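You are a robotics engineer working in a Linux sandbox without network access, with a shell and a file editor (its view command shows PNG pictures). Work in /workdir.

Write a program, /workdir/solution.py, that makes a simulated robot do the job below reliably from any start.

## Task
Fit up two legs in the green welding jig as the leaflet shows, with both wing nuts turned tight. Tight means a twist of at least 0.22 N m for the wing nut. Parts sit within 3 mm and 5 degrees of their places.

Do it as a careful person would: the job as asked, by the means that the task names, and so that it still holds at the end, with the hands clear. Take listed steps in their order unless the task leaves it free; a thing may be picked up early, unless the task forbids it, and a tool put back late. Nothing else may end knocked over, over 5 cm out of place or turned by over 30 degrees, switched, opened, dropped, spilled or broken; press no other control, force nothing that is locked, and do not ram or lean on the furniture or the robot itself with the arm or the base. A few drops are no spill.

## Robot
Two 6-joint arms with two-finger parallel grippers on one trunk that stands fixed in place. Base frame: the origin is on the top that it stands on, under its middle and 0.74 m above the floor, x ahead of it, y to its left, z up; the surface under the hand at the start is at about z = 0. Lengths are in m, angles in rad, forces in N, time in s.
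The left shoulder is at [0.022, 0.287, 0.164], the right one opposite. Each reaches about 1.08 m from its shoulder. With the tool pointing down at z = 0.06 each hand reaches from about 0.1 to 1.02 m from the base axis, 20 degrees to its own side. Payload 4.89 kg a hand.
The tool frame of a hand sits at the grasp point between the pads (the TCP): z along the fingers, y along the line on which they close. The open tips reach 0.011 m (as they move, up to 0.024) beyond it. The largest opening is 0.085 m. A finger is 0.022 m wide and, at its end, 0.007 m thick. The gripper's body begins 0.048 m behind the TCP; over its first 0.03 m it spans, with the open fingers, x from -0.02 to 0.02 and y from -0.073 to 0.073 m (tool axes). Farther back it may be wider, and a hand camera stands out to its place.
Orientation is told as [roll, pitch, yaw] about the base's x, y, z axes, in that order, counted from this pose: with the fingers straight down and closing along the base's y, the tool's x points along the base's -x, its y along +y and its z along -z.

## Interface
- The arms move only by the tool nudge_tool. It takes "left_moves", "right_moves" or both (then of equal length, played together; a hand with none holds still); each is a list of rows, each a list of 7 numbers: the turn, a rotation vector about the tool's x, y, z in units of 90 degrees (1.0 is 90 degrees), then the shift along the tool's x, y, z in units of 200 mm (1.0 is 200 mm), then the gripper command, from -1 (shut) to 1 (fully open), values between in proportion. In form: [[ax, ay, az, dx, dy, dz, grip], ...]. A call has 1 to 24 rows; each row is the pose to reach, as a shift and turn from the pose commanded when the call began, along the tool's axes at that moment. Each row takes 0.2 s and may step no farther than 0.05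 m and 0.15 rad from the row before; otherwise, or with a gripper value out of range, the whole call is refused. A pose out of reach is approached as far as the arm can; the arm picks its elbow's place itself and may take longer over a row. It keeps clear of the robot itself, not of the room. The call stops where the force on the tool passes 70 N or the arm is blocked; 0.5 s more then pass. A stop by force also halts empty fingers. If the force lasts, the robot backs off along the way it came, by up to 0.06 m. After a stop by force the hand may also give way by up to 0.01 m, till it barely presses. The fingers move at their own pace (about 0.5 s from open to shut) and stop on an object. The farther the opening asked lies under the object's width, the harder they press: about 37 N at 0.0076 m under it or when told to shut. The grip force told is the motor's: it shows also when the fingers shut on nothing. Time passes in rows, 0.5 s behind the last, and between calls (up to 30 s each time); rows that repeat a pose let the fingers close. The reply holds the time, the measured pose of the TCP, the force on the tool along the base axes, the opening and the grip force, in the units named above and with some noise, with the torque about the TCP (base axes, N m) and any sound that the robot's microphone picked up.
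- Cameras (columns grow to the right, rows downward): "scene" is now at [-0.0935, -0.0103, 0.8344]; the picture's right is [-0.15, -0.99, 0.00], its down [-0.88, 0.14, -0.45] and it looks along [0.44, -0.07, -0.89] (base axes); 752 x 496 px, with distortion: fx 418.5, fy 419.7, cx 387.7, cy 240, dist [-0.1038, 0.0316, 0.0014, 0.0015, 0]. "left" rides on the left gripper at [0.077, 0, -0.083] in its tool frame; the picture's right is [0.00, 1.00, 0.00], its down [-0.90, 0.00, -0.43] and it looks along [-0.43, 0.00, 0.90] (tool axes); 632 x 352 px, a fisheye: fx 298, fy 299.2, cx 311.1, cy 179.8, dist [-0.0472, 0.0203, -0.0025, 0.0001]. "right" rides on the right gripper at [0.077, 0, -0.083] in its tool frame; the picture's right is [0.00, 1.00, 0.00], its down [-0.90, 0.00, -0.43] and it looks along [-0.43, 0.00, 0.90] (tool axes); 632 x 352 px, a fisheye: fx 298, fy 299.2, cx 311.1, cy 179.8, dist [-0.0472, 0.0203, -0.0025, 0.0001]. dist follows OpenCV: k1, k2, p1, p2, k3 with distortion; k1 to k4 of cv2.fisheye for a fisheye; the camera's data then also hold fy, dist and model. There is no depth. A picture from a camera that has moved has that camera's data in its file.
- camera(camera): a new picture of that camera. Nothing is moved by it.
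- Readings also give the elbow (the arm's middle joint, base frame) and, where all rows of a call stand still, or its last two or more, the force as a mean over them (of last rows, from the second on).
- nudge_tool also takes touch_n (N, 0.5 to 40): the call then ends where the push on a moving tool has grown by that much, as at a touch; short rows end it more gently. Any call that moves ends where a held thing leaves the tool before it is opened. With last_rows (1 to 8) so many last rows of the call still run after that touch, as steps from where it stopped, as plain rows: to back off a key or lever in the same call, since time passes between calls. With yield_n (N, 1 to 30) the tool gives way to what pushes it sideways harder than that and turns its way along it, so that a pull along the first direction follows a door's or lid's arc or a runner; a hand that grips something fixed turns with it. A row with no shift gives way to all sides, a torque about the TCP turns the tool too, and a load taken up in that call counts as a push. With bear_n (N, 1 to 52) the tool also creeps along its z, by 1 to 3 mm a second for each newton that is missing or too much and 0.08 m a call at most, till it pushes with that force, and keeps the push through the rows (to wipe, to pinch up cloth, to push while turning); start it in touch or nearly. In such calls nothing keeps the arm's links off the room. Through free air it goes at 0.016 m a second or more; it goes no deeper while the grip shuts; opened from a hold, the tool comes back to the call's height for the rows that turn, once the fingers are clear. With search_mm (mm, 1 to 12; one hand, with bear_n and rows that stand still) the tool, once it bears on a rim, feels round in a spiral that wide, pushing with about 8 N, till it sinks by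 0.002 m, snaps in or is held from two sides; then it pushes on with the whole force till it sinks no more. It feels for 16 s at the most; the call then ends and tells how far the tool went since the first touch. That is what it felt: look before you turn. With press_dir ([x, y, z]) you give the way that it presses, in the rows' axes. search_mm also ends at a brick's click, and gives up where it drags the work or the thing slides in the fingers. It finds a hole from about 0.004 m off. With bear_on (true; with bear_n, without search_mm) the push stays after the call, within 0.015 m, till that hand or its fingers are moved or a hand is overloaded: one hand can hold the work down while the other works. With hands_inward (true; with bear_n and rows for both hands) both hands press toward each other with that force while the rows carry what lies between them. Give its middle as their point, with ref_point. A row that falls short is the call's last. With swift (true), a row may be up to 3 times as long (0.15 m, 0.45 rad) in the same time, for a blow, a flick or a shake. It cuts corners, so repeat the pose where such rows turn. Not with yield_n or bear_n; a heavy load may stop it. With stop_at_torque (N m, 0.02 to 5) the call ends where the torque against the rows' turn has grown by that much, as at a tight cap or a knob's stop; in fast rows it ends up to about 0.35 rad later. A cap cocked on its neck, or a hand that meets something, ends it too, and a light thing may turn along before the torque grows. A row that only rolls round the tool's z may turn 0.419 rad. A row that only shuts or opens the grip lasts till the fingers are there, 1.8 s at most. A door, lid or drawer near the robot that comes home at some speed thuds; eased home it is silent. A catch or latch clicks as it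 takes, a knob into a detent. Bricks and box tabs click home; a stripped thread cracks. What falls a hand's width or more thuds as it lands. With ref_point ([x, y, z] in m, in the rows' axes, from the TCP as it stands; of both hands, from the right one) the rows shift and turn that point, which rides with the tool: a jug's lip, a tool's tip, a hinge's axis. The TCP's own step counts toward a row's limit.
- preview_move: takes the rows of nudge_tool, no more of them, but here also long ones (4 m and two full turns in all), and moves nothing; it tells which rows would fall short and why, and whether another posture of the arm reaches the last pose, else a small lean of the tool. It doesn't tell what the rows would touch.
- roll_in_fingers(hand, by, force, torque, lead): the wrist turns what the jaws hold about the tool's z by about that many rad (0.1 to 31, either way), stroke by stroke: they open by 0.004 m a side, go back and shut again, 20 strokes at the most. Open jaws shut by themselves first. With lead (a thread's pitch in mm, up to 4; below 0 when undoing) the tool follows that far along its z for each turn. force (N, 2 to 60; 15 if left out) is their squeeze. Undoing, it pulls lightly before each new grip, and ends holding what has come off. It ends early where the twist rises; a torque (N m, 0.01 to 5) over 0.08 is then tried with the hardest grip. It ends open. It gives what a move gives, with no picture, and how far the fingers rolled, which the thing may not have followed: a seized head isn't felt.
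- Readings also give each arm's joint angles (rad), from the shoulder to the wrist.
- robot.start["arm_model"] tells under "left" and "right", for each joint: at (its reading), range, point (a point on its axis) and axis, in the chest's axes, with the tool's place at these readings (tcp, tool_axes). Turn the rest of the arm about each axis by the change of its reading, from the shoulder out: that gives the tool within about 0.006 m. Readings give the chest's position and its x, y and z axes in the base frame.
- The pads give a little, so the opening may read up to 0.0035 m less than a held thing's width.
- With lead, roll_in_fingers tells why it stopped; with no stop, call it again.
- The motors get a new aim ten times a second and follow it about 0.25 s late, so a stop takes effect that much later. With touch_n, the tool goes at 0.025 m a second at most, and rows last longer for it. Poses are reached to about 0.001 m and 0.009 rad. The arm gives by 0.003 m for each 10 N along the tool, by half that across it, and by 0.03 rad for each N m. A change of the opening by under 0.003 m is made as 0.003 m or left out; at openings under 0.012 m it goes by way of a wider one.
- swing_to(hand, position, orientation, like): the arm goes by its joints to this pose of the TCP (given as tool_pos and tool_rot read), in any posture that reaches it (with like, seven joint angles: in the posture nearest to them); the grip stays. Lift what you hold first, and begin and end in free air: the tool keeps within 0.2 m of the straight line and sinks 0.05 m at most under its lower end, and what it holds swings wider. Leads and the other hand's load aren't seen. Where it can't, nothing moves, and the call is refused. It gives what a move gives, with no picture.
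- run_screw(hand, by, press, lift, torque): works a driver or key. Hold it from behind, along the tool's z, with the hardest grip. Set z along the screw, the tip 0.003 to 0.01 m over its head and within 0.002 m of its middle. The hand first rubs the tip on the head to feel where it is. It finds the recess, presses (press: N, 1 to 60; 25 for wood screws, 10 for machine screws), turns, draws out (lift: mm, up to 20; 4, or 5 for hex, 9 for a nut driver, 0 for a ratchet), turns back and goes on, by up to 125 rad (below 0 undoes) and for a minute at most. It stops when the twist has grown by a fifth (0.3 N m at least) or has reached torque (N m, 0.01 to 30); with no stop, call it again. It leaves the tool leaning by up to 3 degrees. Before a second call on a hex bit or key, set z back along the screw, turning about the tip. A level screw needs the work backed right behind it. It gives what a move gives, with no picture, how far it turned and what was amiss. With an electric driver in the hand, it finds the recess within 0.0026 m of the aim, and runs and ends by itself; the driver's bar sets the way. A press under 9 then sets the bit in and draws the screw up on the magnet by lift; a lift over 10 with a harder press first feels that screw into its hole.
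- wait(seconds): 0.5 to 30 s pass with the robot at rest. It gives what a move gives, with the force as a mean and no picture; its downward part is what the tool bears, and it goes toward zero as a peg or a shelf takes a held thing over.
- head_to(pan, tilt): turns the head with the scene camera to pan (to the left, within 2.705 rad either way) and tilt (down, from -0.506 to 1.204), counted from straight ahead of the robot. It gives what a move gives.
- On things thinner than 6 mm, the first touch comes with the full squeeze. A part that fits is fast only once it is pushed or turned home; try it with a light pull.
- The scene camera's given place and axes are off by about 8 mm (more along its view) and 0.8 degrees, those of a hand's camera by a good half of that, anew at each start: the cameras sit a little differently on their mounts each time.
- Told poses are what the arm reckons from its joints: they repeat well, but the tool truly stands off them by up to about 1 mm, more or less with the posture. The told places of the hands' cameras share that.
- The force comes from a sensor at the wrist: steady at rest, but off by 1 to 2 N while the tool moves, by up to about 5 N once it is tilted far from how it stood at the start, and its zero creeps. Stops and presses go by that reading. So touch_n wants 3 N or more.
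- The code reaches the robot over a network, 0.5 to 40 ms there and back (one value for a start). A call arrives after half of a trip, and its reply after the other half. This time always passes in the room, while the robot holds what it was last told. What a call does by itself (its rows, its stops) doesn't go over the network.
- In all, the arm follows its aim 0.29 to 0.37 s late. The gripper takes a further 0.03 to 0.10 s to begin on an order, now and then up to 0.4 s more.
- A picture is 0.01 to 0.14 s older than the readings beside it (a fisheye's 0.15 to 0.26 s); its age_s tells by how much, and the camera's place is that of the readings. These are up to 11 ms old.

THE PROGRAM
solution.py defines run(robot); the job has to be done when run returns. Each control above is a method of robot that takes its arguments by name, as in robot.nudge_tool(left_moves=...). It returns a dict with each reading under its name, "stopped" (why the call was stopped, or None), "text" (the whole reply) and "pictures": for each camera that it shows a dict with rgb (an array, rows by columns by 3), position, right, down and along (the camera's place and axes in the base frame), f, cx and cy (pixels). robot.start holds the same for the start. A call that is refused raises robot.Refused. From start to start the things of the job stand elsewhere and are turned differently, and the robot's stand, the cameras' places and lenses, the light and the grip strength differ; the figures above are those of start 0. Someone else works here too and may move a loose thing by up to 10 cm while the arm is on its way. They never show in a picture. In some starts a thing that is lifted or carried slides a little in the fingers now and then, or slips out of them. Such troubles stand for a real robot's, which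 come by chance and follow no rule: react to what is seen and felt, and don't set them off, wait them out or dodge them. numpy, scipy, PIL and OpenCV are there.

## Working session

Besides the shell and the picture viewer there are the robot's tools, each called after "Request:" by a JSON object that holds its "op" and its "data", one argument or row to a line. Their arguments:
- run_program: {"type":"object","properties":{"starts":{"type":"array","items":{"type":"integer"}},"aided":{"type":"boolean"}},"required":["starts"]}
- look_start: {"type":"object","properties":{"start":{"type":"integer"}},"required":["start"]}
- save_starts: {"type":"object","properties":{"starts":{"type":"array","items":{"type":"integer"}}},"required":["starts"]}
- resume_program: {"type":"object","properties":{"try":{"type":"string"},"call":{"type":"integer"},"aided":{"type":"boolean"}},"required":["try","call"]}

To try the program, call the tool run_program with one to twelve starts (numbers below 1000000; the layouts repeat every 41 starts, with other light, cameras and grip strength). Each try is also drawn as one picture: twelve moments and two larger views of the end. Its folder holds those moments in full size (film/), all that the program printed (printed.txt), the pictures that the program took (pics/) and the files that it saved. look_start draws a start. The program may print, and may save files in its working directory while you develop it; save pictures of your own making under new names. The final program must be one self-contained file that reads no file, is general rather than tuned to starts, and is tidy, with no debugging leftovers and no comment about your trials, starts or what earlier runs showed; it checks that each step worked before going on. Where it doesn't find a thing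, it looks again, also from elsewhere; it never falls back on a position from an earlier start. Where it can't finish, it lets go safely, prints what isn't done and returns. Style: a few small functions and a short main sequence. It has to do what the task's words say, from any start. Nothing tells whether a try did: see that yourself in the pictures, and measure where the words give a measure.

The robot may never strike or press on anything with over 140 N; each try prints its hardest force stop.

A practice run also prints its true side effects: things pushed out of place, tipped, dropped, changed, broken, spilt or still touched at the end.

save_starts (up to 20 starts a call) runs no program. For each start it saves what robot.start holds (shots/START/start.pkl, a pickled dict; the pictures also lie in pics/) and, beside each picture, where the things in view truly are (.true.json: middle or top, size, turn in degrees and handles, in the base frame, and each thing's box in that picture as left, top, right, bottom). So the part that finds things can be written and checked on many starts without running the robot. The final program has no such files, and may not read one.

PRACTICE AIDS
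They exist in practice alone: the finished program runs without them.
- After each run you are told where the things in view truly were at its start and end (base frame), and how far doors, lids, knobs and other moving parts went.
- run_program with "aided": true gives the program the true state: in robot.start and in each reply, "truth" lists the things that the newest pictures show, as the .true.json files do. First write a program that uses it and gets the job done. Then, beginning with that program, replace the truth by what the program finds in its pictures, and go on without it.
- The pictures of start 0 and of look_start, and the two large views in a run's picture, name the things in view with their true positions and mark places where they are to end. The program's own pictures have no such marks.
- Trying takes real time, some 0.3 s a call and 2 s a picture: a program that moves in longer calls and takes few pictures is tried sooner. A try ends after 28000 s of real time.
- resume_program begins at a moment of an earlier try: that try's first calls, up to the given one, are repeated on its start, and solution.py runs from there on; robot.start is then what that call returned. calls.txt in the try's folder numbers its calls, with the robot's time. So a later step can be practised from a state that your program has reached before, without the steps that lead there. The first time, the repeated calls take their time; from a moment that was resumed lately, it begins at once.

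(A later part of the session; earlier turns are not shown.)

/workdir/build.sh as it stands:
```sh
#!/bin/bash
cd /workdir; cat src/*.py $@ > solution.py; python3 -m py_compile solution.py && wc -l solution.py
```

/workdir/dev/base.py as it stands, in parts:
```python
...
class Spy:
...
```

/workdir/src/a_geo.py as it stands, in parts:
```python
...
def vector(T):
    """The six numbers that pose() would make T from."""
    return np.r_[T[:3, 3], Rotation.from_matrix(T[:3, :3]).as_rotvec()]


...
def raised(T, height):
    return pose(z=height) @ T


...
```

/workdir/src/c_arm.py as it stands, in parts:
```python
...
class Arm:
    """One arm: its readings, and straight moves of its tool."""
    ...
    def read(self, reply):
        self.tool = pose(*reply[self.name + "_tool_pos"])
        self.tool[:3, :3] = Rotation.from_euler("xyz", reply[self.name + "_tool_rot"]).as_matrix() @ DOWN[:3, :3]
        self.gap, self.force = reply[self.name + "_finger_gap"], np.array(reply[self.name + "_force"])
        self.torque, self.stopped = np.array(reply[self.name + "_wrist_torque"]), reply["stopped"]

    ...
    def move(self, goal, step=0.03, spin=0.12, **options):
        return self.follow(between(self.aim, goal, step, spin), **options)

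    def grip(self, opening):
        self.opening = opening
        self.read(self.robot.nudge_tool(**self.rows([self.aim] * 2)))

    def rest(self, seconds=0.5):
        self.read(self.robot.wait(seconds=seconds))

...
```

Request:
{"op": "run_program", "data": {
  "starts": [8,0,3],
  "aided": true
}}

```text
start 8: the program crashed; ended at 855 s after 489 calls; force stops 0; side effects: fu nut0 is still touched; picture: runs/014_start8/film.png
truly, at the start (base frame, m): fixing plate middle [0.392, 0.359, 0.02], turned -73.0 degrees; short bar middle [0.288, 0.385, 0.008], turned -106.0 degrees; short bar middle [0.369, 0.205, 0.008], turned -80.0 degrees; long bar middle [0.493, -0.202, 0.065], turned -98.0 degrees; clamp bridge middle [0.171, -0.251, 0.01], turned -71.0 degrees; fixing plate middle [0.419, 0.273, 0.02], turned -73.0 degrees; short bar middle [0.235, 0.245, 0.008], turned -81.0 degrees; short bar middle [0.17, 0.145, 0.008], turned -119.0 degrees; long bar middle [0.485, -0.261, 0.065], turned -98.0 degrees; clamp bridge middle [0.47, -0.032, 0.01], turned -139.0 degrees; wing nut middle [0.367, -0.284, 0.009], turned 67.0 degrees; wing nut middle [0.491, -0.38, 0.009], turned 158.0 degrees; leaflet middle [0.657, 0.077, 0.133], turned -88.0 degrees; plate stand middle [0.406, 0.316, 0.012], turned -73.0 degrees; post block middle [0.489, -0.231, 0.014], turned -98.0 degrees
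truly, at the end (base frame, m): fixing plate middle [0.344, 0.077, 0.026], turned 180.0 degrees; short bar middle [0.38, 0.089, 0.032], turned 0.0 degrees; short bar middle [0.331, 0.04, 0.032], turned 90.0 degrees; long bar middle [0.493, -0.202, 0.065], turned -98.0 degrees; clamp bridge middle [0.344, -0.077, 0.038], turned 135.0 degrees; fixing plate middle [0.344, -0.077, 0.026], turned 0.0 degrees; short bar middle [0.331, -0.04, 0.032], turned -90.0 degrees; short bar middle [0.38, -0.09, 0.032], turned 0.0 degrees; long bar middle [0.485, -0.261, 0.065], turned -98.0 degrees; clamp bridge middle [0.342, 0.077, 0.038], turned -135.0 degrees; wing nut middle [0.343, 0.077, 0.067], turned -71.0 degrees; wing nut middle [0.491, -0.38, 0.009], turned 158.0 degrees; plate stand middle [0.406, 0.316, 0.012], turned -73.0 degrees; leaflet middle [0.657, 0.077, 0.133], turned -88.0 degrees; post block middle [0.489, -0.231, 0.014], turned -98.0 degrees
short bar: the fingers did not close on it
short bar: it slipped from the fingers
Traceback (most recent call last):
  File "solution.py", line 874, in run
    do_step(cell, kind, place)
    ~~~~~~~^^^^^^^^^^^^^^^^^^^
  File "solution.py", line 861, in do_step
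    return fit(cell, move)
  File "solution.py", line 842, in fit
    screw_down(arm, seat)
    ~~~~~~~~~~^^^^^^^^^^^
  File "solution.py", line 820, in screw_down
    free = arm.follow([arm.aim @ pose(z=0.000625 * k / count, rz=pi * k / count) for k in range(1, count + 1)],
  File "solution.py", line 298, in follow
    self.read(self.robot.nudge_tool(**self.rows(part), **options))
              ~~~~~~~~~~~~~~~~~~~~~^^^^^^^^^^^^^^^^^^^^^^^^^^^^^^
  File "solution.py", line 899, in call
    rep=getattr(s.r,name)(**kw); s.n+=1
Refused: row 1 steps farther than a row can; nothing moved

start 0: the program crashed; ended at 864 s after 509 calls; force stops 0; side effects: none; picture: runs/014_start0/film.png
truly, at the start (base frame, m): fixing plate middle [0.36, 0.259, 0.02], turned -79.0 degrees; short bar middle [0.2, 0.333, 0.008], turned -90.0 degrees; short bar middle [0.177, 0.247, 0.008], turned -101.0 degrees; long bar middle [0.406, -0.319, 0.065], turned -93.0 degrees; clamp bridge middle [0.327, -0.48, 0.01], turned -82.0 degrees; fixing plate middle [0.376, 0.17, 0.02], turned -79.0 degrees; short bar middle [0.165, 0.107, 0.008], turned -90.0 degrees; short bar middle [0.192, 0.17, 0.008], turned -99.0 degrees; long bar middle [0.403, -0.379, 0.065], turned -93.0 degrees; clamp bridge middle [0.249, -0.355, 0.01], turned -88.0 degrees; wing nut middle [0.389, -0.219, 0.008], turned 11.0 degrees; wing nut middle [0.482, -0.387, 0.009], turned 44.0 degrees; leaflet middle [0.59, 0.072, 0.133], turned -103.0 degrees; plate stand middle [0.368, 0.215, 0.012], turned -79.0 degrees; post block middle [0.404, -0.349, 0.014], turned -93.0 degrees
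truly, at the end (base frame, m): fixing plate middle [0.343, 0.027, 0.026], turned -90.0 degrees; short bar middle [0.331, -0.09, 0.032], turned 90.0 degrees; short bar middle [0.38, -0.139, 0.032], turned 180.0 degrees; long bar middle [0.406, -0.319, 0.065], turned -93.0 degrees; clamp bridge middle [0.344, 0.027, 0.038], turned 45.0 degrees; fixing plate middle [0.344, -0.128, 0.026], turned 90.0 degrees; short bar middle [0.38, 0.039, 0.032], turned 0.0 degrees; short bar middle [0.331, -0.01, 0.032], turned -90.0 degrees; long bar middle [0.403, -0.379, 0.065], turned -93.0 degrees; clamp bridge middle [0.344, -0.127, 0.038], turned -45.0 degrees; wing nut middle [0.343, -0.127, 0.065], turned 94.0 degrees; wing nut middle [0.343, 0.027, 0.06], turned 22.0 degrees; post block middle [0.404, -0.349, 0.014], turned -93.0 degrees; leaflet middle [0.59, 0.072, 0.133], turned -103.0 degrees; plate stand middle [0.368, 0.215, 0.012], turned -80.0 degrees
Traceback (most recent call last):
  File "solution.py", line 874, in run
    do_step(cell, kind, place)
    ~~~~~~~^^^^^^^^^^^^^^^^^^^
  File "solution.py", line 861, in do_step
    return fit(cell, move)
  File "solution.py", line 842, in fit
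    screw_down(arm, seat)
    ~~~~~~~~~~^^^^^^^^^^^
  File "solution.py", line 828, in screw_down
    arm.follow([start @ pose(rz=pi * k / 8) for k in range(7, -1, -1)])
    ~~~~~~~~~~^^^^^^^^^^^^^^^^^^^^^^^^^^^^^^^^^^^^^^^^^^^^^^^^^^^^^^^^^
  File "solution.py", line 298, in follow
    self.read(self.robot.nudge_tool(**self.rows(part), **options))
              ~~~~~~~~~~~~~~~~~~~~~^^^^^^^^^^^^^^^^^^^^^^^^^^^^^^
  File "solution.py", line 899, in call
    rep=getattr(s.r,name)(**kw); s.n+=1
Refused: row 1 steps farther than a row can; nothing moved

start 3: the program crashed; ended at 605 s after 361 calls; force stops 0; side effects: none; picture: runs/014_start3/film.png
truly, at the start (base frame, m): fixing plate middle [0.47, 0.176, 0.02], turned -81.0 degrees; short bar middle [0.193, 0.338, 0.008], turned -69.0 degrees; short bar middle [0.373, 0.269, 0.008], turned -52.0 degrees; long bar middle [0.32, -0.259, 0.065], turned -82.0 degrees; clamp bridge middle [0.192, -0.025, 0.01], turned -61.0 degrees; fixing plate middle [0.483, 0.087, 0.02], turned -81.0 degrees; short bar middle [0.374, 0.211, 0.008], turned -84.0 degrees; short bar middle [0.183, 0.165, 0.008], turned -60.0 degrees; long bar middle [0.329, -0.318, 0.065], turned -82.0 degrees; clamp bridge middle [0.161, -0.3, 0.01], turned 135.0 degrees; wing nut middle [0.498, -0.065, 0.009], turned 155.0 degrees; wing nut middle [0.466, -0.264, 0.009], turned 122.0 degrees; plate stand middle [0.477, 0.132, 0.012], turned -81.0 degrees; leaflet middle [0.642, -0.063, 0.133], turned -92.0 degrees; post block middle [0.324, -0.288, 0.014], turned -82.0 degrees
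truly, at the end (base frame, m): fixing plate middle [0.344, 0.027, 0.026], turned -90.0 degrees; short bar middle [0.38, -0.139, 0.032], turned 180.0 degrees; short bar middle [0.38, 0.039, 0.032], turned -180.0 degrees; long bar middle [0.32, -0.259, 0.065], turned -82.0 degrees; clamp bridge middle [0.344, 0.027, 0.038], turned -135.0 degrees; fixing plate middle [0.343, -0.127, 0.026], turned 90.0 degrees; short bar middle [0.331, -0.09, 0.032], turned 90.0 degrees; short bar middle [0.331, -0.01, 0.032], turned 90.0 degrees; long bar middle [0.329, -0.318, 0.065], turned -82.0 degrees; clamp bridge middle [0.342, -0.127, 0.038], turned -45.0 degrees; wing nut middle [0.498, -0.065, 0.009], turned 155.0 degrees; wing nut middle [0.343, 0.027, 0.067], turned -90.0 degrees; plate stand middle [0.476, 0.132, 0.012], turned -82.0 degrees; leaflet middle [0.642, -0.063, 0.133], turned -92.0 degrees; post block middle [0.324, -0.288, 0.014], turned -82.0 degrees
Traceback (most recent call last):
  File "solution.py", line 874, in run
    do_step(cell, kind, place)
    ~~~~~~~^^^^^^^^^^^^^^^^^^^
  File "solution.py", line 861, in do_step
    return fit(cell, move)
  File "solution.py", line 842, in fit
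    screw_down(arm, seat)
    ~~~~~~~~~~^^^^^^^^^^^
  File "solution.py", line 828, in screw_down
    arm.follow([start @ pose(rz=pi * k / 8) for k in range(7, -1, -1)])
    ~~~~~~~~~~^^^^^^^^^^^^^^^^^^^^^^^^^^^^^^^^^^^^^^^^^^^^^^^^^^^^^^^^^
  File "solution.py", line 298, in follow
    self.read(self.robot.nudge_tool(**self.rows(part), **options))
              ~~~~~~~~~~~~~~~~~~~~~^^^^^^^^^^^^^^^^^^^^^^^^^^^^^^
  File "solution.py", line 899, in call
    rep=getattr(s.r,name)(**kw); s.n+=1
Refused: row 1 steps farther than a row can; nothing moved
```

```bash
cd /workdir; grep -v '^#\|^FOUND\|^MEAS' runs/014_start0/dev.txt | cut -c1-150
```

```text
CAL left 0.8174854 0.9325318678865594 [-0.7287  0.3761 -1.6557 -4.5125  6.6805  6.1722 -0.1919  1.7635 -0.3922]
CAL right 0.839441 0.9098151420842479 [-1.0342  2.2124 -0.0433 -6.4386  6.3921  6.4721  4.3065  1.8417 -0.9745]
MOVE fixing plate left 1 0.44 [0.36  0.259 0.018] None [-0.  0. -1.]
TRUTH gripped [-0.1 -0.6  0.5] -79.0 1 [0.018, 0.022]
TRUTH hover [-0.7 -0.7 -0.1] -90.0 0 [0.068, 0.071]
LOWER [-0.0682 -0.5616 -3.3     1.9881  7.0072  3.3971] [-0.3  0.  -0.7]
BEAR {'yield_n': 3} [ 0.1319 -0.3617 -0.     -2.0007  1.0024  1.4052] [-1.9  0.7  9.8]
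TRUTH placed [-0.3  0.2  0.5] -90.0 0 [0.024, 0.027]
MOVE fixing plate left 1 0.54 [0.3768 0.1703 0.018 ] None [-0.  0. -1.]
TRUTH gripped [-0.6 -0.7  0.5] -80.0 0 [0.018, 0.021]
TRUTH hover [0.2 0.2 0.3] 90.0 0 [0.066, 0.069]
LOWER [-0.255   0.3221  0.1992  1.9946  0.0008  1.8115] [-2.6 -0.7  4.5]
BEAR {'yield_n': 3} [-0.5553  0.3222  0.2983  0.0006 -0.001  -0.1885] [-1.5  2.2  6.9]
TRUTH placed [ 0.7 -0.8  0.5] 90.0 0 [0.024, 0.027]
MOVE short bar left 0 0.12 [0.1923 0.1697 0.    ] None [-0.  0. -1.]
TRUTH gripped [ 0.3 -0.3 -0. ] -99.0 90 [0.0, 0.016]
TRUTH hover [0.3 0.3 0.5] -90.0 90 [0.067, 0.083]
LOWER [ 0.0253  0.166   0.2001  0.0016 -0.0018 -0.7995] [-1.1 -0.5  0.9]
BEAR {'yield_n': 3} [ 0.0254  0.366   0.2001  0.0016 -0.0018 -0.7995] [-3.3  0.7  7.8]
TRUTH placed [-0.1  0.2  0. ] -90.0 90 [0.024, 0.04]
MOVE short bar left 0 0.12 [0.1654 0.1069 0.    ] None [ 0.  0. -1.]
TRUTH gripped [-0.4  0.1 -0. ] -90.0 90 [0.0, 0.016]
TRUTH hover [-0.8 -0.5  0.5] 0.0 90 [0.067, 0.083]
LOWER [ 0.2855  0.4566  0.3006 -1.9996 -0.     -0.1885] [-0.3  0.7  1.1]
BEAR {'yield_n': 3} [ 0.2854  0.1566  0.3006 -3.9996  0.0002 -0.1885] [0.8 1.7 5. ]
TRUTH placed [-0.3  0.1  0. ] 0.0 90 [0.024, 0.04]
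MOVE short bar left 1 0.65 [0.2001 0.3334 0.    ] [0.4  0.46 0.  ] [-0.2588 -0.0004 -0.9659]
TRUTH gripped [-0.  -0.7  0. ] -90.0 90 [0.0, 0.016]
TRUTH hover [-0.7  0.3  0.3] -180.0 90 [0.069, 0.085]
SET [-0.3723 -0.5    -0.0044 -3.7669 -0.0065  4.6351]
MOVE short bar left 0 0.16 [0.4  0.46 0.  ] None [-0. -0. -1.]
TRUTH gripped [ 0.5  0.5 -0. ] 180.0 90 [0.0, 0.016]
TRUTH hover [-0.1 -0.2  0. ] 90.0 90 [0.066, 0.082]
LOWER [-0.2187 -0.2339  0.3004  4.0012  2.0002  1.1965] [-1.1  0.   0.6]
BEAR {'yield_n': 3} [-0.2185 -0.1339  0.4004  2.      3.999   1.1965] [-1.7  1.3  7.3]
TRUTH placed [-0.1  0.2  0. ] 90.0 90 [0.024, 0.04]
MOVE short bar left 0 0.71 [0.1777 0.2465 0.    ] [0.4  0.46 0.  ] [-0.491   0.0946 -0.866 ]
TRUTH gripped [-0.7 -0.4 -0. ] -101.0 90 [0.0, 0.016]
TRUTH hover [-0.2  0.8 -0.5] 180.0 90 [0.065, 0.082]
SET [-0.1344  0.7     0.0377 -0.1023  1.9995  0.1761]
MOVE short bar left 0 0.22 [0.4  0.46 0.  ] None [ 0.  0. -1.]
TRUTH gripped [-0.2 -0.7 -0. ] 180.0 90 [0.0, 0.016]
TRUTH hover [-0.5 -0.4  0.5] -180.0 90 [0.067, 0.083]
LOWER [ 0.0524 -0.4267  0.3     0.     -0.0002 -0.5958] [-1.6  0.1  3.4]
BEAR {'yield_n': 3} [ 0.1524 -0.4267  0.3     0.0006  1.9998 -0.5958] [-2.1  0.6  8.4]
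TRUTH placed [-0.3  0.5  0. ] 180.0 90 [0.024, 0.04]
MOVE clamp bridge right 0 0.13 [ 0.3279 -0.4805  0.    ] None [-0.  0. -1.]
TRUTH gripped [-0.4  0.4  0. ] -82.0 0 [0.0, 0.02]
TRUTH hover [ 0.3 -0.2 -0.2] 45.0 0 [0.066, 0.087]
LOWER [-0.0979  0.1736 -0.7     1.9984 -2.0012 -1.5743] [ 0.   0.8 -1.8]
BEAR {'yield_n': 3} [-0.1685  0.2444 -0.6    -0.0039 -2.9996 -2.5763] [-0.8  3.1  4.5]
TRUTH placed [0.7 0.2 1. ] 45.0 0 [0.028, 0.048]
MOVE clamp bridge right 0 0.54 [ 0.2501 -0.3552  0.    ] [ 0.36 -0.56  0.  ] [ 0.0131 -0.4998 -0.866 ]
TRUTH gripped [-0.1  0.2 -0. ] -89.0 0 [0.0, 0.02]
TRUTH hover [ 0.1 -0.1  0.3] 45.0 0 [0.064, 0.085]
SET [ 0.6649  0.1414 -0.4243 -2.4044 -1.9945 -2.7715]
MOVE clamp bridge right 0 0.07 [ 0.36 -0.56  0.  ] None [-0. -0. -1.]
TRUTH gripped [-1.  -0.3 -0. ] 45.0 0 [0.0, 0.02]
TRUTH hover [-0.7  0.4  0.5] -45.0 0 [0.067, 0.088]
LOWER [ 0.2242 -0.0229 -0.7005  0.0012  2.0025  1.22  ] [-0.1  0.6 -2. ]
BEAR {'yield_n': 3} [ 0.3654 -0.1645 -0.7007 -1.9976  0.0013  1.22  ] [-2.4 -0.2  5.3]
TRUTH placed [0.7 0.2 1. ] -45.0 0 [0.028, 0.048]
MOVE wing nut right 1 1.04 [ 0.4748 -0.3796  0.0084] [ 0.36 -0.56  0.  ] [-0.5731  0.5853 -0.5736]
TRUTH gripped [-0.7  0.8  0.6] 44.0 90 [0.0, 0.017]
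TRUTH hover [-0.2  0.1 -0.9] 135.0 1 [0.062, 0.086]
SET [-0.9136  0.0707 -0.9188 -0.0536  1.7917  2.7873]
MOVE wing nut right 0 0.13 [ 0.36 -0.56  0.  ] None [-0.  0. -1.]
TRUTH gripped [-0.2  0.3 -0. ] 135.0 0 [0.0, 0.024]
TRUTH hover [ 0.8 -0.2 -0. ] 0.0 0 [0.068, 0.092]
LOWER [ 0.3624 -0.164  -1.9     4.9994  1.9981  0.6132] [0.3 0.6 0.7]
BEAR {'yield_n': 3} [ 0.6623 -0.2643 -1.6     4.9994  1.9981  0.6132] [-0.3 -0.6  7.2]
BEAR {'search_mm': 3} [-0.7378 -0.3629  1.1    -6.9994  1.9986 -0.5601] [0.3 0.7 0.7]
TURN True 6.1999999999999975 [0.05 0.18 0.01] [-3.   0.8  0.8] 0.0168
TURN True 5.8 [-0.01  0.22  0.02] [-2.3  0.8  0.6] 0.0168
TURN True 4.99999999999999 [0.02 0.26 0.01] [-5.3 -2.3  2.8] 0.0168
TURN True 4.299999999999998 [-0.01  0.21  0.01] [-2.4  1.3  0.9] 0.0168
TURN True 4.5000000000000036 [-0.01  0.18  0.01] [-2.9  0.9  3.8] 0.0168
TURN True 2.9 [0.06 0.23 0.01] [-5.6 -2.2  1.5] 0.0168
TURN True 2.799999999999997 [0.   0.2  0.01] [-2.7  0.7  0.9] 0.0168
TURN True 1.799999999999996 [-0.02  0.17  0.01] [-6.  -2.4  2.4] 0.0168
TURN True 1.2999999999999956 [-0.17  0.12  0.03] [-2.9 -2.   1.5] 0.0168
TURN True 0.6999999999999923 [-0.16  0.23  0.01] [-3.4 -6.1  2.2] 0.0168
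TURN True 0.3999999999999976 [-0.05  0.25  0.01] [-2.7 -2.6  1.8] 0.0168
TURN True -0.5000000000000004 [-0.05  0.04  0.13] [-0.9 -4.1  0.9] 0.0168
TURN False -0.800000000000009 [-0.03  0.07 -0.21] [-0.3  0.1  0.5] 0.0168
TRUTH placed [-0.3  0.2  1. ] 22.0 0 [0.048, 0.072]
MOVE wing nut right 1 1.57 [ 0.3892 -0.2075  0.0084] [ 0.3685 -0.5515  0.0084] [ 0.0248 -0.2576 -0.9659]
TRUTH gripped [-0.3  0.6 -0.4] 15.0 91 [-0.004, 0.021]
TRUTH hover [ 0.3  1.  -0.1] -38.0 91 [0.064, 0.09]
SET [ 0.412   0.4243 -0.1096 -2.3071  0.0025 -1.1543]
MOVE wing nut right 1 0.89 [ 0.3685 -0.5515  0.0084] [ 0.36 -0.56  0.  ] [ 0.5792  0.5792 -0.5736]
TRUTH gripped [ 0.7  0.7 -0.4] -38.0 90 [-0.004, 0.021]
TRUTH hover [ 0.3 -0.3 -1. ] 147.0 0 [0.062, 0.086]
SET [-0.4966  0.1414 -0.4887  1.0799 -2.2027 -1.309 ]
MOVE wing nut right 0 0.07 [ 0.36 -0.56  0.  ] None [-0.  0. -1.]
TRUTH gripped [-0.4  0.7 -0. ] 147.0 0 [0.0, 0.024]
TRUTH hover [ 0.3 -0.7  0.1] -90.0 0 [0.067, 0.091]
LOWER [-0.0003  1.032  -0.7     0.0024 -0.0084 -1.1782] [0.1 0.5 0.8]
BEAR {'yield_n': 3} [-0.1003  1.0321 -0.7002  0.0024 -0.0084 -1.1782] [-1.3 -0.5  6.7]
TURN True 7.800000000000002 [-0.16  0.13  0.03] [-2.3 -3.3  6.8] 0.0168
TURN True 7.099999999999995 [-0.22  0.06  0.02] [ 2.2 -3.3  0.4] 0.0168
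TURN True 6.499999999999992 [-0.26  0.09  0.01] [ 5.2 -6.8 -0.2] 0.0168
```

```bash
cd /workdir && grep -h -A12 'MOVE wing' runs/014_start8/dev.txt runs/014_start3/dev.txt| grep -v '^#' | cut -c1-150; grep -h 'TURN\|SLID\|TROUB' runs/014_start8/dev.txt runs/014_start3/dev.txt | cut -c1-150; grep -B14 -A3 'TROUBLE' runs/014_start8/dev.txt | cut -c1-250
```

```text
MOVE wing nut right 1 1.12 [ 0.3567 -0.2787  0.0084] [ 0.36 -0.34  0.  ] [-0.5305  0.218  -0.8192]
MEASURE wing nut 0.93 0.97 [ 0.4282 -0.4155 -0.0147 30.0255] [ 0.0311  0.4927  0.      0.      0.     -9.9745]
--
MOVE wing nut right 0 0.15 [ 0.36 -0.34  0.  ] None [-0.  0. -1.]
MEASURE wing nut 0.74 0.84 [-0.2394 -0.3056  0.0097 -5.901 ] [ 1.7606 -0.3056  0.      0.      0.     -5.901 ]
--
MOVE wing nut right 1 1.26 [ 0.4548 -0.2709  0.0084] [ 0.44   -0.488   0.0084] [ 0.  0. -1.]
MEASURE wing nut 0.92 0.81 [ 0.3241 -0.5183  0.0085  6.4892] [0.8439 0.336  0.     0.     0.     6.4892]
--
MOVE wing nut right 1 0.98 [ 0.44   -0.488   0.0084] [ 0.44 -0.5   0.  ] [ 0.      0.8192 -0.5736]
MEASURE wing nut 0.84 0.7 [ 0.2035 -0.6413  0.0049 32.3515] [  1.1516   0.3445   0.       0.       0.     -47.6485]
--
MOVE wing nut right 0 0.14 [ 0.44 -0.5   0.  ] None [-0.  0. -1.]
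MEASURE wing nut 0.8 0.77 [-0.1127  0.1668  0.0103 20.9196] [  -2.1911   -0.5183    0.        0.        0.     -219.0804]
SLID
TROUBLE short bar the fingers did not close on it
SLID
TROUBLE short bar it slipped from the fingers
SLID
SLID
SLID
TURN True 8.000000000000007 [0.06 0.   0.06] [-1.7 -2.4  7.5] 0.0167
#103 t184.4 wait l 0 {'seconds': 0.5} [0.3415, -0.0771, 0.1074] [0.01, 0.019, -3.138] F [-0.1, -0.3, -1.1] T [0.02, -0.01, -0.03] gap 0.0612 0.0
#104 camera {'camera': 'left'}
TRUTH placed [0.7 0.2 0.5] 0.0 0 [0.024, 0.027]
MOVE short bar left 0 0.09 [0.1708 0.1448 0.    ] None [-0.  0. -1.]
#105 t187.4 nudge l 11  [0.1358, 0.164, 0.1252] [0.002, 0.005, 2.637] F [0.0, 0.2, -1.2] T [-0.02, 0.01, -0.02] gap 0.0279 0.0
#106 t188.5 wait l 0 {'seconds': 0.5} [0.1358, 0.164, 0.1252] [0.0, 0.005, 2.637] F [-0.2, 0.2, -0.9] T [-0.03, -0.03, -0.01] gap 0.0279 0.0
#107 camera {'camera': 'left'}
#108 t190.0 nudge l 4  [0.1709, 0.1447, 0.0992] [0.0, 0.001, 2.637] F [-0.2, -0.4, -0.4] T [0.06, -0.02, 0.01] gap 0.0279 0.0
#109 t191.0 wait l 0 {'seconds': 0.5} [0.1706, 0.1448, 0.0991] [0.0, 0.001, 2.637] F [-0.2, -0.3, -0.6] T [0.04, -0.02, 0.0] gap 0.0279 0.1
#110 camera {'camera': 'left'}
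MEASURE short bar 0.89 0.94 [-0.2005 -0.0043  0.013  -4.1635] [ 0.6761  0.4769  0.      0.      0.     -4.1635]
#111 t192.2 nudge l 2  [0.17, 0.1452, 0.0585] [0.0, 0.001, 2.637] F [-0.3, -0.5, -0.7] T [0.08, -0.04, 0.0] gap 0.0279 0.0
#112 t194.5 nudge l 8 {'touch_n': 6} [0.1701, 0.1452, 0.0291] [0.0, 0.001, 2.637] F [-0.7, -0.4, -0.7] T [0.06, -0.09, 0.0] gap 0.0279 0.0
#113 t195.7 nudge l 2  [0.1701, 0.1452, 0.029] [0.0, 0.001, 2.637] F [-0.7, -0.4, -1.0] T [0.07, -0.1, 0.01] gap 0.0 33.6
TROUBLE short bar the fingers did not close on it
#114 t197.0 nudge l 2  [0.1701, 0.1452, 0.029] [0.0, 0.001, 2.637] F [-0.5, -0.3, -0.9] T [0.05, -0.07, 0.01] gap 0.0119 0.1
#115 t198.9 nudge l 6  [0.1699, 0.1452, 0.0987] [0.0, 0.003, 2.637] F [-0.3, -0.2, -0.7] T [0.03, -0.03, -0.02] gap 0.0119 0.1
#116 t204.4 nudge l 24  [0.3369, 0.2086, 0.3294] [-0.005, 0.004, -1.387] F [0.1, -0.1, -0.9] T [0.0, 0.01, 0.0] gap 0.0 35.6
--
#249 t449.2 nudge l 8  [0.3404, 0.5604, 0.1259] [0.004, 0.002, -3.136] F [0.0, -0.8, -1.3] T [0.13, 0.02, -0.01] gap 0.0286 0.0
#250 t450.2 wait l 0 {'seconds': 0.5} [0.3405, 0.5604, 0.1258] [0.004, 0.0, -3.136] F [0.2, -0.7, -1.0] T [0.12, 0.04, -0.01] gap 0.0286 0.2
#251 camera {'camera': 'left'}
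#252 t451.7 nudge l 4  [0.3805, 0.56, 0.0987] [0.004, 0.0, -3.136] F [-0.1, -0.3, -0.4] T [0.05, 0.0, -0.01] gap 0.0286 0.2
#253 t452.8 wait l 0 {'seconds': 0.5} [0.3802, 0.5599, 0.0987] [0.004, 0.0, -3.136] F [0.0, -0.4, -0.9] T [0.06, 0.02, -0.01] gap 0.0286 0.1
#254 camera {'camera': 'left'}
MEASURE short bar 0.92 0.98 [ 0.1819  0.1483  0.0096 -4.7524] [-1.8181  0.1483  0.      0.      0.     -4.7524]
#255 t453.9 nudge l 2  [0.3782, 0.5602, 0.0594] [0.004, 0.0, 3.138] F [0.0, -0.5, -0.8] T [0.06, 0.01, -0.01] gap 0.0286 0.0
#256 t456.2 nudge l 8 {'touch_n': 6} [0.3781, 0.5603, 0.0288] [-0.004, 0.0, 3.138] F [0.6, -0.3, -0.8] T [0.05, 0.1, 0.0] gap 0.0286 0.0
#257 t457.5 nudge l 2  [0.3781, 0.5603, 0.0289] [-0.004, 0.0, 3.138] F [-0.5, -0.6, -0.3] T [0.02, -0.05, -0.01] gap 0.016 44.0
#258 t458.5 wait l 0 {'seconds': 0.5} [0.3781, 0.5603, 0.0289] [-0.004, 0.0, 3.138] F [0.0, -0.1, -0.7] T [0.05, 0.01, -0.02] gap 0.016 43.8
#259 camera {'camera': 'left'}
TRUTH gripped [-0.2 -0.4 -0. ] -90.0 90 [0.0, 0.016]
#260 t460.0 nudge l 4  [0.378, 0.5601, 0.0592] [-0.004, 0.0, 3.138] F [-0.1, -0.7, -0.9] T [0.1, 0.0, -0.03] gap 0.0 32.5 stopped in row 4 (left hand): the held thing left the tool; the commanded pose is now the measured one
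TROUBLE short bar it slipped from the fingers
#261 t461.3 nudge l 2  [0.378, 0.5601, 0.0591] [-0.004, 0.0, 3.138] F [-0.3, -0.7, -1.0] T [0.12, -0.03, -0.04] gap 0.0119 0.0
#262 t463.1 nudge l 6  [0.3779, 0.5598, 0.1294] [-0.004, 0.0, 3.138] F [-0.2, -1.5, -1.2] T [0.22, -0.02, -0.02] gap 0.0119 0.1
#263 t468.6 nudge l 24  [0.4279, 0.3576, 0.33] [0.002, -0.002, 0.653] F [0.5, -0.4, -1.5] T [0.07, 0.09, -0.03] gap 0.0 35.2
```

```bash
cd /workdir && for s in 8 3; do echo == $s; grep -v '^#\|^FOUND\|^MEAS\|gripped' runs/014_start$s/dev.txt | cut -c1-130; done
```

```text
== 8
CAL left 0.8370913 0.9048696641206475 [-3.904   7.0203  1.009  -7.9634 -0.8828 -4.5789 11.9707 -4.2096 -2.0537]
CAL right 0.8135278 0.9132135478790713 [ 5.5442 -0.0757  0.484  -3.9219  6.4935  2.5277  3.7122  9.3124  0.5262]
MOVE fixing plate left 1 0.42 [0.3931 0.3588 0.018 ] None [-0.  0. -1.]
TRUTH hover [-0.3 -0.1 -3.8] 180.0 0 [0.063, 0.066]
SLID
LOWER [-0.371  -0.0331 -0.3005 -0.0029 -2.      2.9463] [-1.8  0.1  3.2]
BEAR {'yield_n': 3} [-0.3716 -0.2331 -0.2005 -0.0029 -2.      2.9463] [-1.7  1.9  9.6]
TRUTH placed [0.4 0.2 0.5] 180.0 0 [0.024, 0.027]
MOVE fixing plate left 1 0.5 [0.4195 0.2724 0.018 ] None [-0.  0. -1.]
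TRUTH hover [0.5 0.4 0.2] 0.0 1 [0.066, 0.07]
LOWER [  0.5381   0.5782 -32.7006  -1.0055  -1.0037  -3.6468] [-1.7  0.2 -0.8]
BEAR {'yield_n': 3} [  0.039    0.7792 -32.2001  -1.0055  -1.0037  -3.6468] [-4.1  2.   8.1]
BEAR {'search_mm': 3} [-0.5307  0.0805 -0.2995 -9.9488 20.0225 -5.5462] [-0.1  0.1 -0.1]
TRUTH placed [0.7 0.2 0.5] 0.0 0 [0.024, 0.027]
MOVE short bar left 0 0.09 [0.1708 0.1448 0.    ] None [-0.  0. -1.]
TROUBLE short bar the fingers did not close on it
MOVE short bar left 0 0.15 [0.3699 0.2052 0.    ] None [ 0.  0. -1.]
TRUTH hover [ 0.7  0.6 -0.1] 90.0 90 [0.067, 0.083]
LOWER [-0.3677  0.1056  0.2993  2.9929  0.0053  3.539 ] [ 0.  -0.5  0.6]
BEAR {'yield_n': 3} [-0.3673  0.3056  0.2993  2.9911  1.0053  3.5375] [-3.4  0.7  8. ]
TRUTH placed [-0.4  0.2  0. ] 90.0 90 [0.024, 0.04]
MOVE short bar left 0 0.28 [0.2887 0.3851 0.    ] [0.38 0.56 0.  ] [-0.249   0.0705 -0.9659]
TRUTH hover [ 0.3 -0.5  0.1] 45.0 90 [0.069, 0.085]
SET [ 0.0481 -0.3536  0.2198 -1.5315  3.0017 -1.7407]
MOVE short bar left 0 0.1 [0.38 0.56 0.  ] None [ 0. -0. -1.]
TRUTH hover [-0.2 -0.2  0.5] 0.0 90 [0.068, 0.084]
LOWER [-0.2406  0.2542 -0.0993  2.0123 -2.9951  2.7456] [-0.3  0.2 -0.4]
BEAR {'yield_n': 3} [-0.141   0.054  -0.0996  1.999  -1.9981 -0.2554] [-2.1 -0.5  5. ]
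TRUTH placed [-0.7  0.1  0. ] 0.0 90 [0.024, 0.04]
MOVE short bar left 0 0.37 [0.2358 0.2455 0.    ] [0.38 0.56 0.  ] [-0.2555 -0.0415 -0.9659]
TRUTH hover [-1.7  0.  -2.9] -90.0 90 [0.066, 0.083]
SLID
SET [-0.9321  0.1    -2.6485  2.9392 -0.9965  3.4687]
MOVE short bar left 0 0.14 [0.38 0.56 0.  ] None [ 0.  0. -1.]
TROUBLE short bar it slipped from the fingers
MOVE short bar left 0 0.14 [0.3782 0.5607 0.    ] None [-0.  0. -1.]
TRUTH hover [ 0.3  0.4 -4.5] -90.0 90 [0.063, 0.079]
SLID
LOWER [ 0.2619 -0.1449  0.3006  0.0005 -2.0031 -0.461 ] [-1.   0.5  4.1]
BEAR {'yield_n': 3} [ 0.2619 -0.0449  0.4006  2.0005 -2.0035 -0.459 ] [-1.1  0.4  6.9]
TRUTH placed [-0.2  0.2  0. ] -90.0 90 [0.024, 0.04]
MOVE short bar left 0 0.44 [0.1859 0.2092 0.    ] [0.38 0.56 0.  ] [-0.2309  0.1169 -0.9659]
TRUTH hover [-0.5 -0.6 -0.4] -45.0 90 [0.067, 0.083]
SET [-0.1467  0.0707 -0.2464  2.1559  0.0049 -0.5813]
MOVE short bar left 0 0.18 [0.38 0.56 0.  ] None [-0. -0. -1.]
TRUTH hover [ 0.3 -0.9 -0.6] 0.0 90 [0.067, 0.083]
LOWER [-0.2767 -0.112  -0.1006  0.0079  3.0001 -2.2573] [-0.7  0.5  4. ]
BEAR {'yield_n': 3} [-0.1769 -0.1122 -0.0004  0.0009  3.0001 -0.2574] [-0.6  1.5  5.9]
TRUTH placed [-0.3 -0.5  0. ] 0.0 90 [0.024, 0.04]
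MOVE clamp bridge left 0 0.22 [ 0.4702 -0.0314  0.    ] None [ 0.  0. -1.]
TRUTH hover [0.3 0.2 0.6] -135.0 0 [0.066, 0.087]
LOWER [  0.0865  -0.0356 -16.2999  -5.0017  -2.0031   1.7468] [ 0.8 -0.8 -3.5]
BEAR {'yield_n': 3} [-0.2156 -0.1764 -6.8004 -5.0017 -2.0031  1.7468] [ 0.9 -0.3 -3.4]
BEAR {'search_mm': 3} [ -1.4322  -1.0932  -0.5029 -12.0026  -1.0092   1.7458] [ 1.8 -1.4 -3.6]
TRUTH placed [-1.6  0.2  1. ] -135.0 0 [0.028, 0.048]
MOVE clamp bridge right 1 0.46 [ 0.1715 -0.2508  0.    ] [ 0.4  -0.56  0.  ] [ 0.0846 -0.2446 -0.9659]
TRUTH hover [-0.5  1.7  0. ] 90.0 0 [0.069, 0.09]
SET [ 0.3063 -0.8    -0.0815 -0.5665  0.     -2.1296]
MOVE clamp bridge right 0 0.1 [ 0.4  -0.56  0.  ] None [-0. -0. -1.]
TRUTH hover [ 0.4 -1.2 -0.3] 135.0 0 [0.066, 0.087]
LOWER [-0.0469  0.3307 -0.7001  0.0086 -0.0013 -4.2793] [ 0.2 -0.5 -2.3]
BEAR {'yield_n': 3} [-0.047   0.1893 -0.6001  0.0086 -0.0013 -4.2793] [-3.4 -3.1  9.2]
TRUTH placed [0.7 0.2 1. ] 135.0 0 [0.028, 0.048]
MOVE wing nut right 1 1.12 [ 0.3567 -0.2787  0.0084] [ 0.36 -0.34  0.  ] [-0.5305  0.218  -0.8192]
TRUTH hover [ 0.3  0.6 -0.9] 180.0 1 [0.052, 0.077]
SET [ 0.433   0.3    -0.0582 -3.9049 -1.7865  4.128 ]
MOVE wing nut right 0 0.15 [ 0.36 -0.34  0.  ] None [-0.  0. -1.]
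TRUTH hover [-0.8 -1.   2.6] 60.0 0 [0.069, 0.092]
SLID
LOWER [ 0.7184 -0.4751 -0.8022  2.0107  4.9943 -4.2812] [ 0.5 -1.1 -0.5]
BEAR {'yield_n': 3} [ 0.6317 -0.4252 -0.8022  2.0107  4.9943 -4.2812] [-1.6 -3.   9.3]
== 3
CAL left 0.8204395 0.9304432368264879 [-5.3297 -3.2706  0.0501  2.9049 -5.8092  3.5663 -4.7735 -5.8098 -0.2972]
CAL right 0.7561541 0.9468544505415463 [ 0.3632 -1.7998  4.1837  4.0968  0.7475 11.3816  2.4995  0.6311 -2.4152]
MOVE fixing plate left 1 0.49 [0.4695 0.1765 0.018 ] None [-0.  0. -1.]
TRUTH hover [-0.1  0.2 -0.2] -90.0 1 [0.066, 0.07]
LOWER [-0.0519 -0.6506 -0.1     5.      0.0012  0.4992] [-1.   0.2  4.4]
BEAR {'yield_n': 3} [ 0.0481 -0.6506  0.      5.      0.0037  1.4992] [-2.1  2.7  7.9]
TRUTH placed [ 1.3 -0.2  0.5] -90.0 0 [0.024, 0.027]
MOVE fixing plate right 1 0.58 [0.4828 0.0875 0.018 ] None [-0.  0. -1.]
TRUTH hover [-0.4  0.2  0.6] 90.0 0 [0.067, 0.071]
LOWER [  0.2439  -0.7141 -32.8     -0.9998   2.0008  -0.2105] [ 0.5 -0.3  0.5]
BEAR {'yield_n': 3} [  0.2439  -0.7141 -32.8     -2.9998   2.001   -0.2085] [-1.7 -1.1  8.8]
BEAR {'search_mm': 3} [ 1.5468  0.4827  0.4     0.0018 -1.9993  1.7885] [-0.4 -0.4  0.3]
TRUTH placed [ 0.3 -0.2  0.5] 90.0 0 [0.024, 0.027]
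MOVE short bar left 0 0.12 [0.1823 0.1648 0.    ] None [ 0.  0. -1.]
TRUTH hover [-0.2 -0.2  0.2] 90.0 90 [0.067, 0.083]
LOWER [-0.1583  0.1924  0.3008 -0.0066  2.9936 -1.8898] [1.1 0.3 1.7]
BEAR {'yield_n': 3} [ 0.1417  0.3923  0.2993 -2.0047  4.9955 -1.8848] [-1.2  1.5  8.6]
TRUTH placed [ 0.5 -0.2  0. ] 90.0 90 [0.024, 0.04]
MOVE short bar left 0 0.12 [0.373  0.2692 0.    ] None [ 0.  0. -1.]
TRUTH hover [ 0.  -0.4  0.2] -180.0 90 [0.068, 0.084]
LOWER [-0.1075  0.447  -0.1    -0.0021 -1.9979 -2.0935] [-0.4  0.8  3.9]
BEAR {'yield_n': 3} [-0.1075  0.547   0.     -0.      0.0021 -4.0935] [-1.2  2.3  8.2]
TRUTH placed [ 0.2 -0.4  0. ] -180.0 90 [0.024, 0.04]
MOVE short bar left 0 0.17 [0.3735 0.2107 0.    ] None [ 0.  0. -1.]
TRUTH hover [-0.3 -0.6  0.5] 90.0 90 [0.067, 0.084]
LOWER [ 0.2482  0.0922  0.1005  4.0057  1.9938 -1.8938] [1.2 0.1 2.1]
BEAR {'yield_n': 3} [ 0.3483  0.3922  0.1007  2.0066  2.9957 -1.8928] [0.9 0.3 4.2]
TRUTH placed [ 0.5 -0.2  0. ] 90.0 90 [0.024, 0.04]
MOVE short bar left 3 1.01 [0.1929 0.3377 0.    ] [0.42 0.4  0.  ] [-0.1759  0.4681 -0.866 ]
TRUTH hover [-0.2 -0.8  0.3] 0.0 90 [0.065, 0.081]
SET [ 0.2265  0.6     0.4466 -0.7969 -0.001  -1.379 ]
MOVE short bar left 0 0.22 [0.42 0.4  0.  ] None [ 0.  0. -1.]
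TRUTH hover [ 0.8  0.1 -0.5] -180.0 90 [0.067, 0.084]
LOWER [-0.1875  0.3001  0.0004  4.0058  0.0014  2.9065] [0.1 1.4 3.1]
BEAR {'yield_n': 3} [-0.0872  0.6001  0.1002  2.0123 -0.9995  4.9075] [-0.6  0.5  7.5]
TRUTH placed [0.3 0.  0. ] 180.0 90 [0.024, 0.04]
MOVE clamp bridge left 0 0.17 [ 0.1919 -0.0259  0.    ] None [-0.  0. -1.]
TRUTH hover [ 0.4 -0.1 -0.2] -135.0 0 [0.067, 0.087]
LOWER [-0.3002  0.5228 -1.1    -0.0025  2.      2.5083] [ 0.6  0.3 -1.6]
BEAR {'yield_n': 3} [-0.088   0.5935 -0.9    -0.0025  2.      2.5083] [-1.2 -0.8  5.5]
TRUTH placed [ 1.3 -0.2  1. ] -135.0 0 [0.028, 0.048]
MOVE clamp bridge right 3 1.15 [ 0.1596 -0.3001  0.    ] [ 0.42 -0.54  0.  ] [ 0.5025 -0.4975 -0.7071]
TRUTH hover [ 0.5 -0.2  0.3] -135.0 0 [0.059, 0.08]
SET [ 0.4955  0.2121  0.6353 -1.3899 -2.0012  3.4081]
MOVE clamp bridge right 0 0.09 [ 0.42 -0.54  0.  ] None [-0. -0. -1.]
TRUTH hover [-0.4  1.8  0.6] -45.0 0 [0.065, 0.086]
LOWER [-0.4836  0.827  -0.6019 -2.0044 -4.0029  2.1827] [ 0.  -0.4 -2.3]
BEAR {'yield_n': 3} [-0.5545  0.7564 -0.6022 -4.0044 -4.0051  2.1787] [ 1.1 -2.   5.4]
TRUTH placed [-0.7 -0.2  1. ] -45.0 0 [0.028, 0.048]
MOVE wing nut right 1 1.26 [ 0.4548 -0.2709  0.0084] [ 0.44   -0.488   0.0084] [ 0.  0. -1.]
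TRUTH hover [ 0.2 -0.7  0.5] 0.0 91 [0.07, 0.088]
SET [-0.0692 -0.1     0.4999 -4.0002 -2.0023  0.1997]
MOVE wing nut right 1 0.98 [ 0.44   -0.488   0.0084] [ 0.44 -0.5   0.  ] [ 0.      0.8192 -0.5736]
TRUTH hover [ 0.5 -0.8 -1.4] 123.0 2 [0.06, 0.085]
SLID
SET [-1.1919 -0.0707 -1.9194  2.7991  0.7995  1.1465]
MOVE wing nut right 0 0.14 [ 0.44 -0.5   0.  ] None [-0.  0. -1.]
TRUTH hover [0.6 0.4 0.4] 90.0 1 [0.067, 0.091]
LOWER [-0.4637 -0.7122 -0.2991 -2.0052  0.0041 -2.6188] [ 0.  -0.3  0.5]
BEAR {'yield_n': 3} [-0.3637 -0.7125 -0.2993 -2.0065 -0.9959 -2.6198] [-1.1  1.8  7.4]
TURN True 8.000000000000007 [0.06 0.   0.06] [-1.7 -2.4  7.5] 0.0167
```

```bash
cd /workdir && grep -B14 -A6 'TURN False' runs/014_start0/dev.txt | cut -c1-330; echo; grep -B7 -A3 'LOWER \[  0.0865' runs/014_start8/dev.txt | cut -c1-400;  grep -B1 'BEAR' runs/014_start8/dev.txt | grep search | grep '^#' | cut -c1-500
```

```text
#413 t703.7 nudge r 24 {'stop_at_torque': 0.3} [0.3422, 0.0272, 0.0751] [-0.01, 0.0, 0.0] F [-2.7, -2.6, 1.8] T [-0.05, 0.25, 0.01] gap 0.0168 37.1
TURN True 0.3999999999999976 [-0.05  0.25  0.01] [-2.7 -2.6  1.8] 0.0168
#414 t705.6 nudge r 2  [0.3422, 0.0272, 0.075] [-0.01, 0.0, -0.001] F [0.3, 0.6, 0.7] T [-0.07, 0.07, -0.01] gap 0.0515 0.1
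#415 t707.5 nudge r 6  [0.344, 0.0276, 0.0746] [0.0, 0.003, 2.354] F [0.1, 0.4, -0.2] T [-0.05, 0.04, -0.01] gap 0.0515 0.1
#416 t708.5 nudge r 2  [0.344, 0.0276, 0.0745] [0.007, 0.005, 3.14] F [0.4, 0.7, 0.3] T [-0.09, 0.07, -0.02] gap 0.0515 0.1
#417 t710.0 nudge r 2  [0.344, 0.0272, 0.0745] [0.009, 0.005, -3.141] F [0.2, -1.8, 1.1] T [-0.14, 0.04, -0.01] gap 0.0168 37.3
#418 t715.5 nudge r 24 {'stop_at_torque': 0.3} [0.343, 0.0262, 0.0745] [-0.002, 0.01, 1.569] F [-0.5, -2.8, 0.9] T [-0.16, 0.05, 0.02] gap 0.0168 36.8
#419 t721.4 nudge r 24 {'stop_at_torque': 0.3} [0.3435, 0.0269, 0.0742] [-0.005, -0.001, 0.003] F [-0.9, -4.1, 0.9] T [-0.05, 0.04, 0.13] gap 0.0168 36.6
TURN True -0.5000000000000004 [-0.05  0.04  0.13] [-0.9 -4.1  0.9] 0.0168
#420 t723.0 nudge r 2  [0.3435, 0.0269, 0.0741] [-0.007, -0.002, 0.004] F [-0.1, 0.4, 0.4] T [-0.05, 0.0, -0.02] gap 0.0515 0.0
#421 t724.9 nudge r 6  [0.3437, 0.0278, 0.0738] [0.002, 0.005, 2.356] F [0.9, 0.5, 0.0] T [-0.05, 0.15, -0.02] gap 0.052 0.1
#422 t726.0 nudge r 2  [0.3436, 0.0279, 0.0736] [0.01, 0.005, -3.141] F [0.6, 0.6, -0.1] T [-0.07, 0.1, -0.02] gap 0.052 0.0
#423 t727.3 nudge r 2  [0.3436, 0.0273, 0.0738] [0.012, 0.005, -3.14] F [0.2, -2.2, 1.0] T [-0.08, 0.09, 0.0] gap 0.0168 36.5
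#424 t728.5 nudge r 24 {'stop_at_torque': 0.3} [0.3431, 0.027, 0.0739] [0.007, 0.005, 3.026] F [-0.3, 0.1, 0.5] T [-0.03, 0.07, -0.21] gap 0.0168 36.6 stopped in row 3 (right hand): the torque grew by the amount asked; the commanded pose is now the measured one
TURN False -0.800000000000009 [-0.03  0.07 -0.21] [-0.3  0.1  0.5] 0.0168
#425 t729.5 wait r 0 {'seconds': 0.5} [0.3431, 0.027, 0.0739] [0.007, 0.005, 3.03] F [-1.2, 0.1, 2.0] T [-0.11, 0.11, -0.14] gap 0.0168 37.4
#426 t730.8 nudge r 2  [0.3431, 0.027, 0.0739] [0.007, 0.005, 3.03] F [0.4, 0.2, 0.7] T [-0.01, 0.07, -0.01] gap 0.0215 0.0
#427 t732.7 nudge r 6  [0.3432, 0.0272, 0.1442] [0.007, 0.007, 3.03] F [1.0, 1.0, 0.1] T [-0.14, 0.17, -0.02] gap 0.0215 0.1
#428 t733.7 wait r 0 {'seconds': 0.5} [0.3432, 0.0272, 0.1438] [0.007, 0.005, 3.03] F [0.4, 0.9, 0.1] T [-0.13, 0.08, -0.02] gap 0.0215 0.1
#429 camera {'camera': 'right'}
TRUTH placed [-0.3  0.2  1. ] 22.0 0 [0.048, 0.072]

#386 t678.4 nudge l 4  [0.47, -0.0328, 0.0664] [-0.002, 0.002, -2.431] F [0.8, -0.8, -3.8] T [0.12, 0.1, -0.03] gap 0.0221 43.7
#387 t679.5 nudge l 2  [0.4699, -0.033, 0.1063] [0.0, 0.002, -2.431] F [0.8, -0.8, -3.8] T [0.13, 0.13, -0.04] gap 0.0221 44.1
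#388 t681.6 nudge l 7  [0.3437, 0.077, 0.103] [0.007, 0.0, -2.36] F [0.5, -1.0, -3.3] T [0.15, 0.06, -0.02] gap 0.0221 43.7
#389 t682.6 wait l 0 {'seconds': 0.5} [0.3437, 0.077, 0.1025] [0.005, 0.0, -2.36] F [0.5, -0.8, -3.4] T [0.12, 0.09, -0.01] gap 0.0221 44.0
#390 camera {'camera': 'left'}
TRUTH hover [0.3 0.2 0.6] -135.0 0 [0.066, 0.087]
#391 t686.2 nudge l 21 {'touch_n': 8} [0.3437, 0.0769, 0.0794] [0.005, 0.0, -2.36] F [0.8, -0.8, -3.5] T [0.13, 0.13, -0.03] gap 0.0221 43.7 stopped in row 15 (left hand): the force on the tool changed by as much as was asked; the commanded pose now lies on the row's line, as far along as the tool got
LOWER [  0.0865  -0.0356 -16.2999  -5.0017  -2.0031   1.7468] [ 0.8 -0.8 -3.5]
#392 t687.5 nudge l 3 {'bear_n': 8, 'yield_n': 3} [0.3434, 0.0768, 0.0699] [0.005, 0.0, -2.36] F [0.9, -0.3, -3.4] T [0.06, 0.13, -0.01] gap 0.0221 44.0
BEAR {'yield_n': 3} [-0.2156 -0.1764 -6.8004 -5.0017 -2.0031  1.7468] [ 0.9 -0.3 -3.4]
#393 t692.5 nudge l 3 {'bear_n': 8, 'search_mm': 3} [0.3419, 0.0766, 0.0636] [0.012, 0.001, -2.36] F [1.8, -1.4, -3.6] T [0.2, 0.08, -0.02] gap 0.0221 44.4 the left tool went since the first touch: [-0.0017, 0.0, 0.0] stopped in row 3 (left hand): it sank and bears again, or is held from two sides; the commanded pose is now the measured one
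#100 t180.4 nudge l 3 {'bear_n': 8, 'search_mm': 3} [0.3427, -0.0773, 0.0371] [0.01, 0.019, -3.138] F [-0.1, 0.1, -0.1] T [0.03, 0.01, 0.0] gap 0.0561 43.6 the left tool went since the first touch: [-0.0006, 0.0008, -0.0319] stopped in row 3 (left hand): it sank and bears again, or is held from two sides; the commanded pose is now the measured one
#393 t692.5 nudge l 3 {'bear_n': 8, 'search_mm': 3} [0.3419, 0.0766, 0.0636] [0.012, 0.001, -2.36] F [1.8, -1.4, -3.6] T [0.2, 0.08, -0.02] gap 0.0221 44.4 the left tool went since the first touch: [-0.0017, 0.0, 0.0] stopped in row 3 (left hand): it sank and bears again, or is held from two sides; the commanded pose is now the measured one
```

```bash
cd /workdir/tmp && cat > m.py <<'E'
import sys,pickle,numpy as np,cv2,glob
from PIL import Image
print(len(glob.glob('../runs/014_start0/pics/*.png')))
import subprocess
L=[l for l in open('../runs/014_start0/dev.txt')]
k=0;out=[]
for i,l in enumerate(L):
    if ' camera ' in l:
        k+=1
        if L[i+1].startswith('TRUTH'): out.append((k,L[i+1].split()[1]))
print(out[-26:]); print(sorted(glob.glob('../runs/014_start0/pics/*.png'))[-8:])
E
python3 m.py
```

```text
94
[(46, 'hover'), (47, 'placed'), (50, 'gripped'), (51, 'hover'), (54, 'gripped'), (55, 'hover'), (56, 'placed'), (59, 'gripped'), (60, 'hover'), (61, 'placed'), (64, 'gripped'), (65, 'hover'), (68, 'gripped'), (69, 'hover'), (70, 'placed'), (73, 'gripped'), (74, 'hover'), (77, 'gripped'), (78, 'hover'), (79, 'placed'), (82, 'gripped'), (83, 'hover'), (86, 'gripped'), (87, 'hover'), (90, 'gripped'), (91, 'hover')]
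['../runs/014_start0/pics/504_right.png', '../runs/014_start0/pics/507_right.png', '../runs/014_start0/pics/512_right.png', '../runs/014_start0/pics/519_right.png', '../runs/014_start0/pics/528_right.png', '../runs/014_start0/pics/531_right.png', '../runs/014_start0/pics/536_right.png', '../runs/014_start0/pics/541_right.png']
```

```bash
cd /workdir && sed -n '420,426p' runs/014_start0/calls.txt | cut -c1-200; cat > dev/e5.py <<'E'
def run(robot):
    robot=Spy(robot); a=Arm(robot,'right'); a.opening=0; a.rest(); t0=a.tool
    for k in range(30):
        a.read(robot.nudge_tool(right_moves=[[0,0,0.025/(pi/2),0,0,0,-1]]*4))
        print(k,round(vector(inv(t0)@a.tool)[5],3),a.torque[2],a.gap,'heard' in robot.last['text'] and robot.last['text'].split('heard')[1][:40],end=' | ')
        if a.torque[2]>1.0: break
    a.grip(0.03); a.move(raised(a.aim,0.05))
E
./build.sh dev/base.py dev/e5.py
```

```text
420 723.0 s nudge_tool
421 724.9 s nudge_tool
422 726.0 s nudge_tool
423 727.3 s nudge_tool
424 728.5 s nudge_tool
425 729.5 s wait
426 730.8 s nudge_tool
918 solution.py
```

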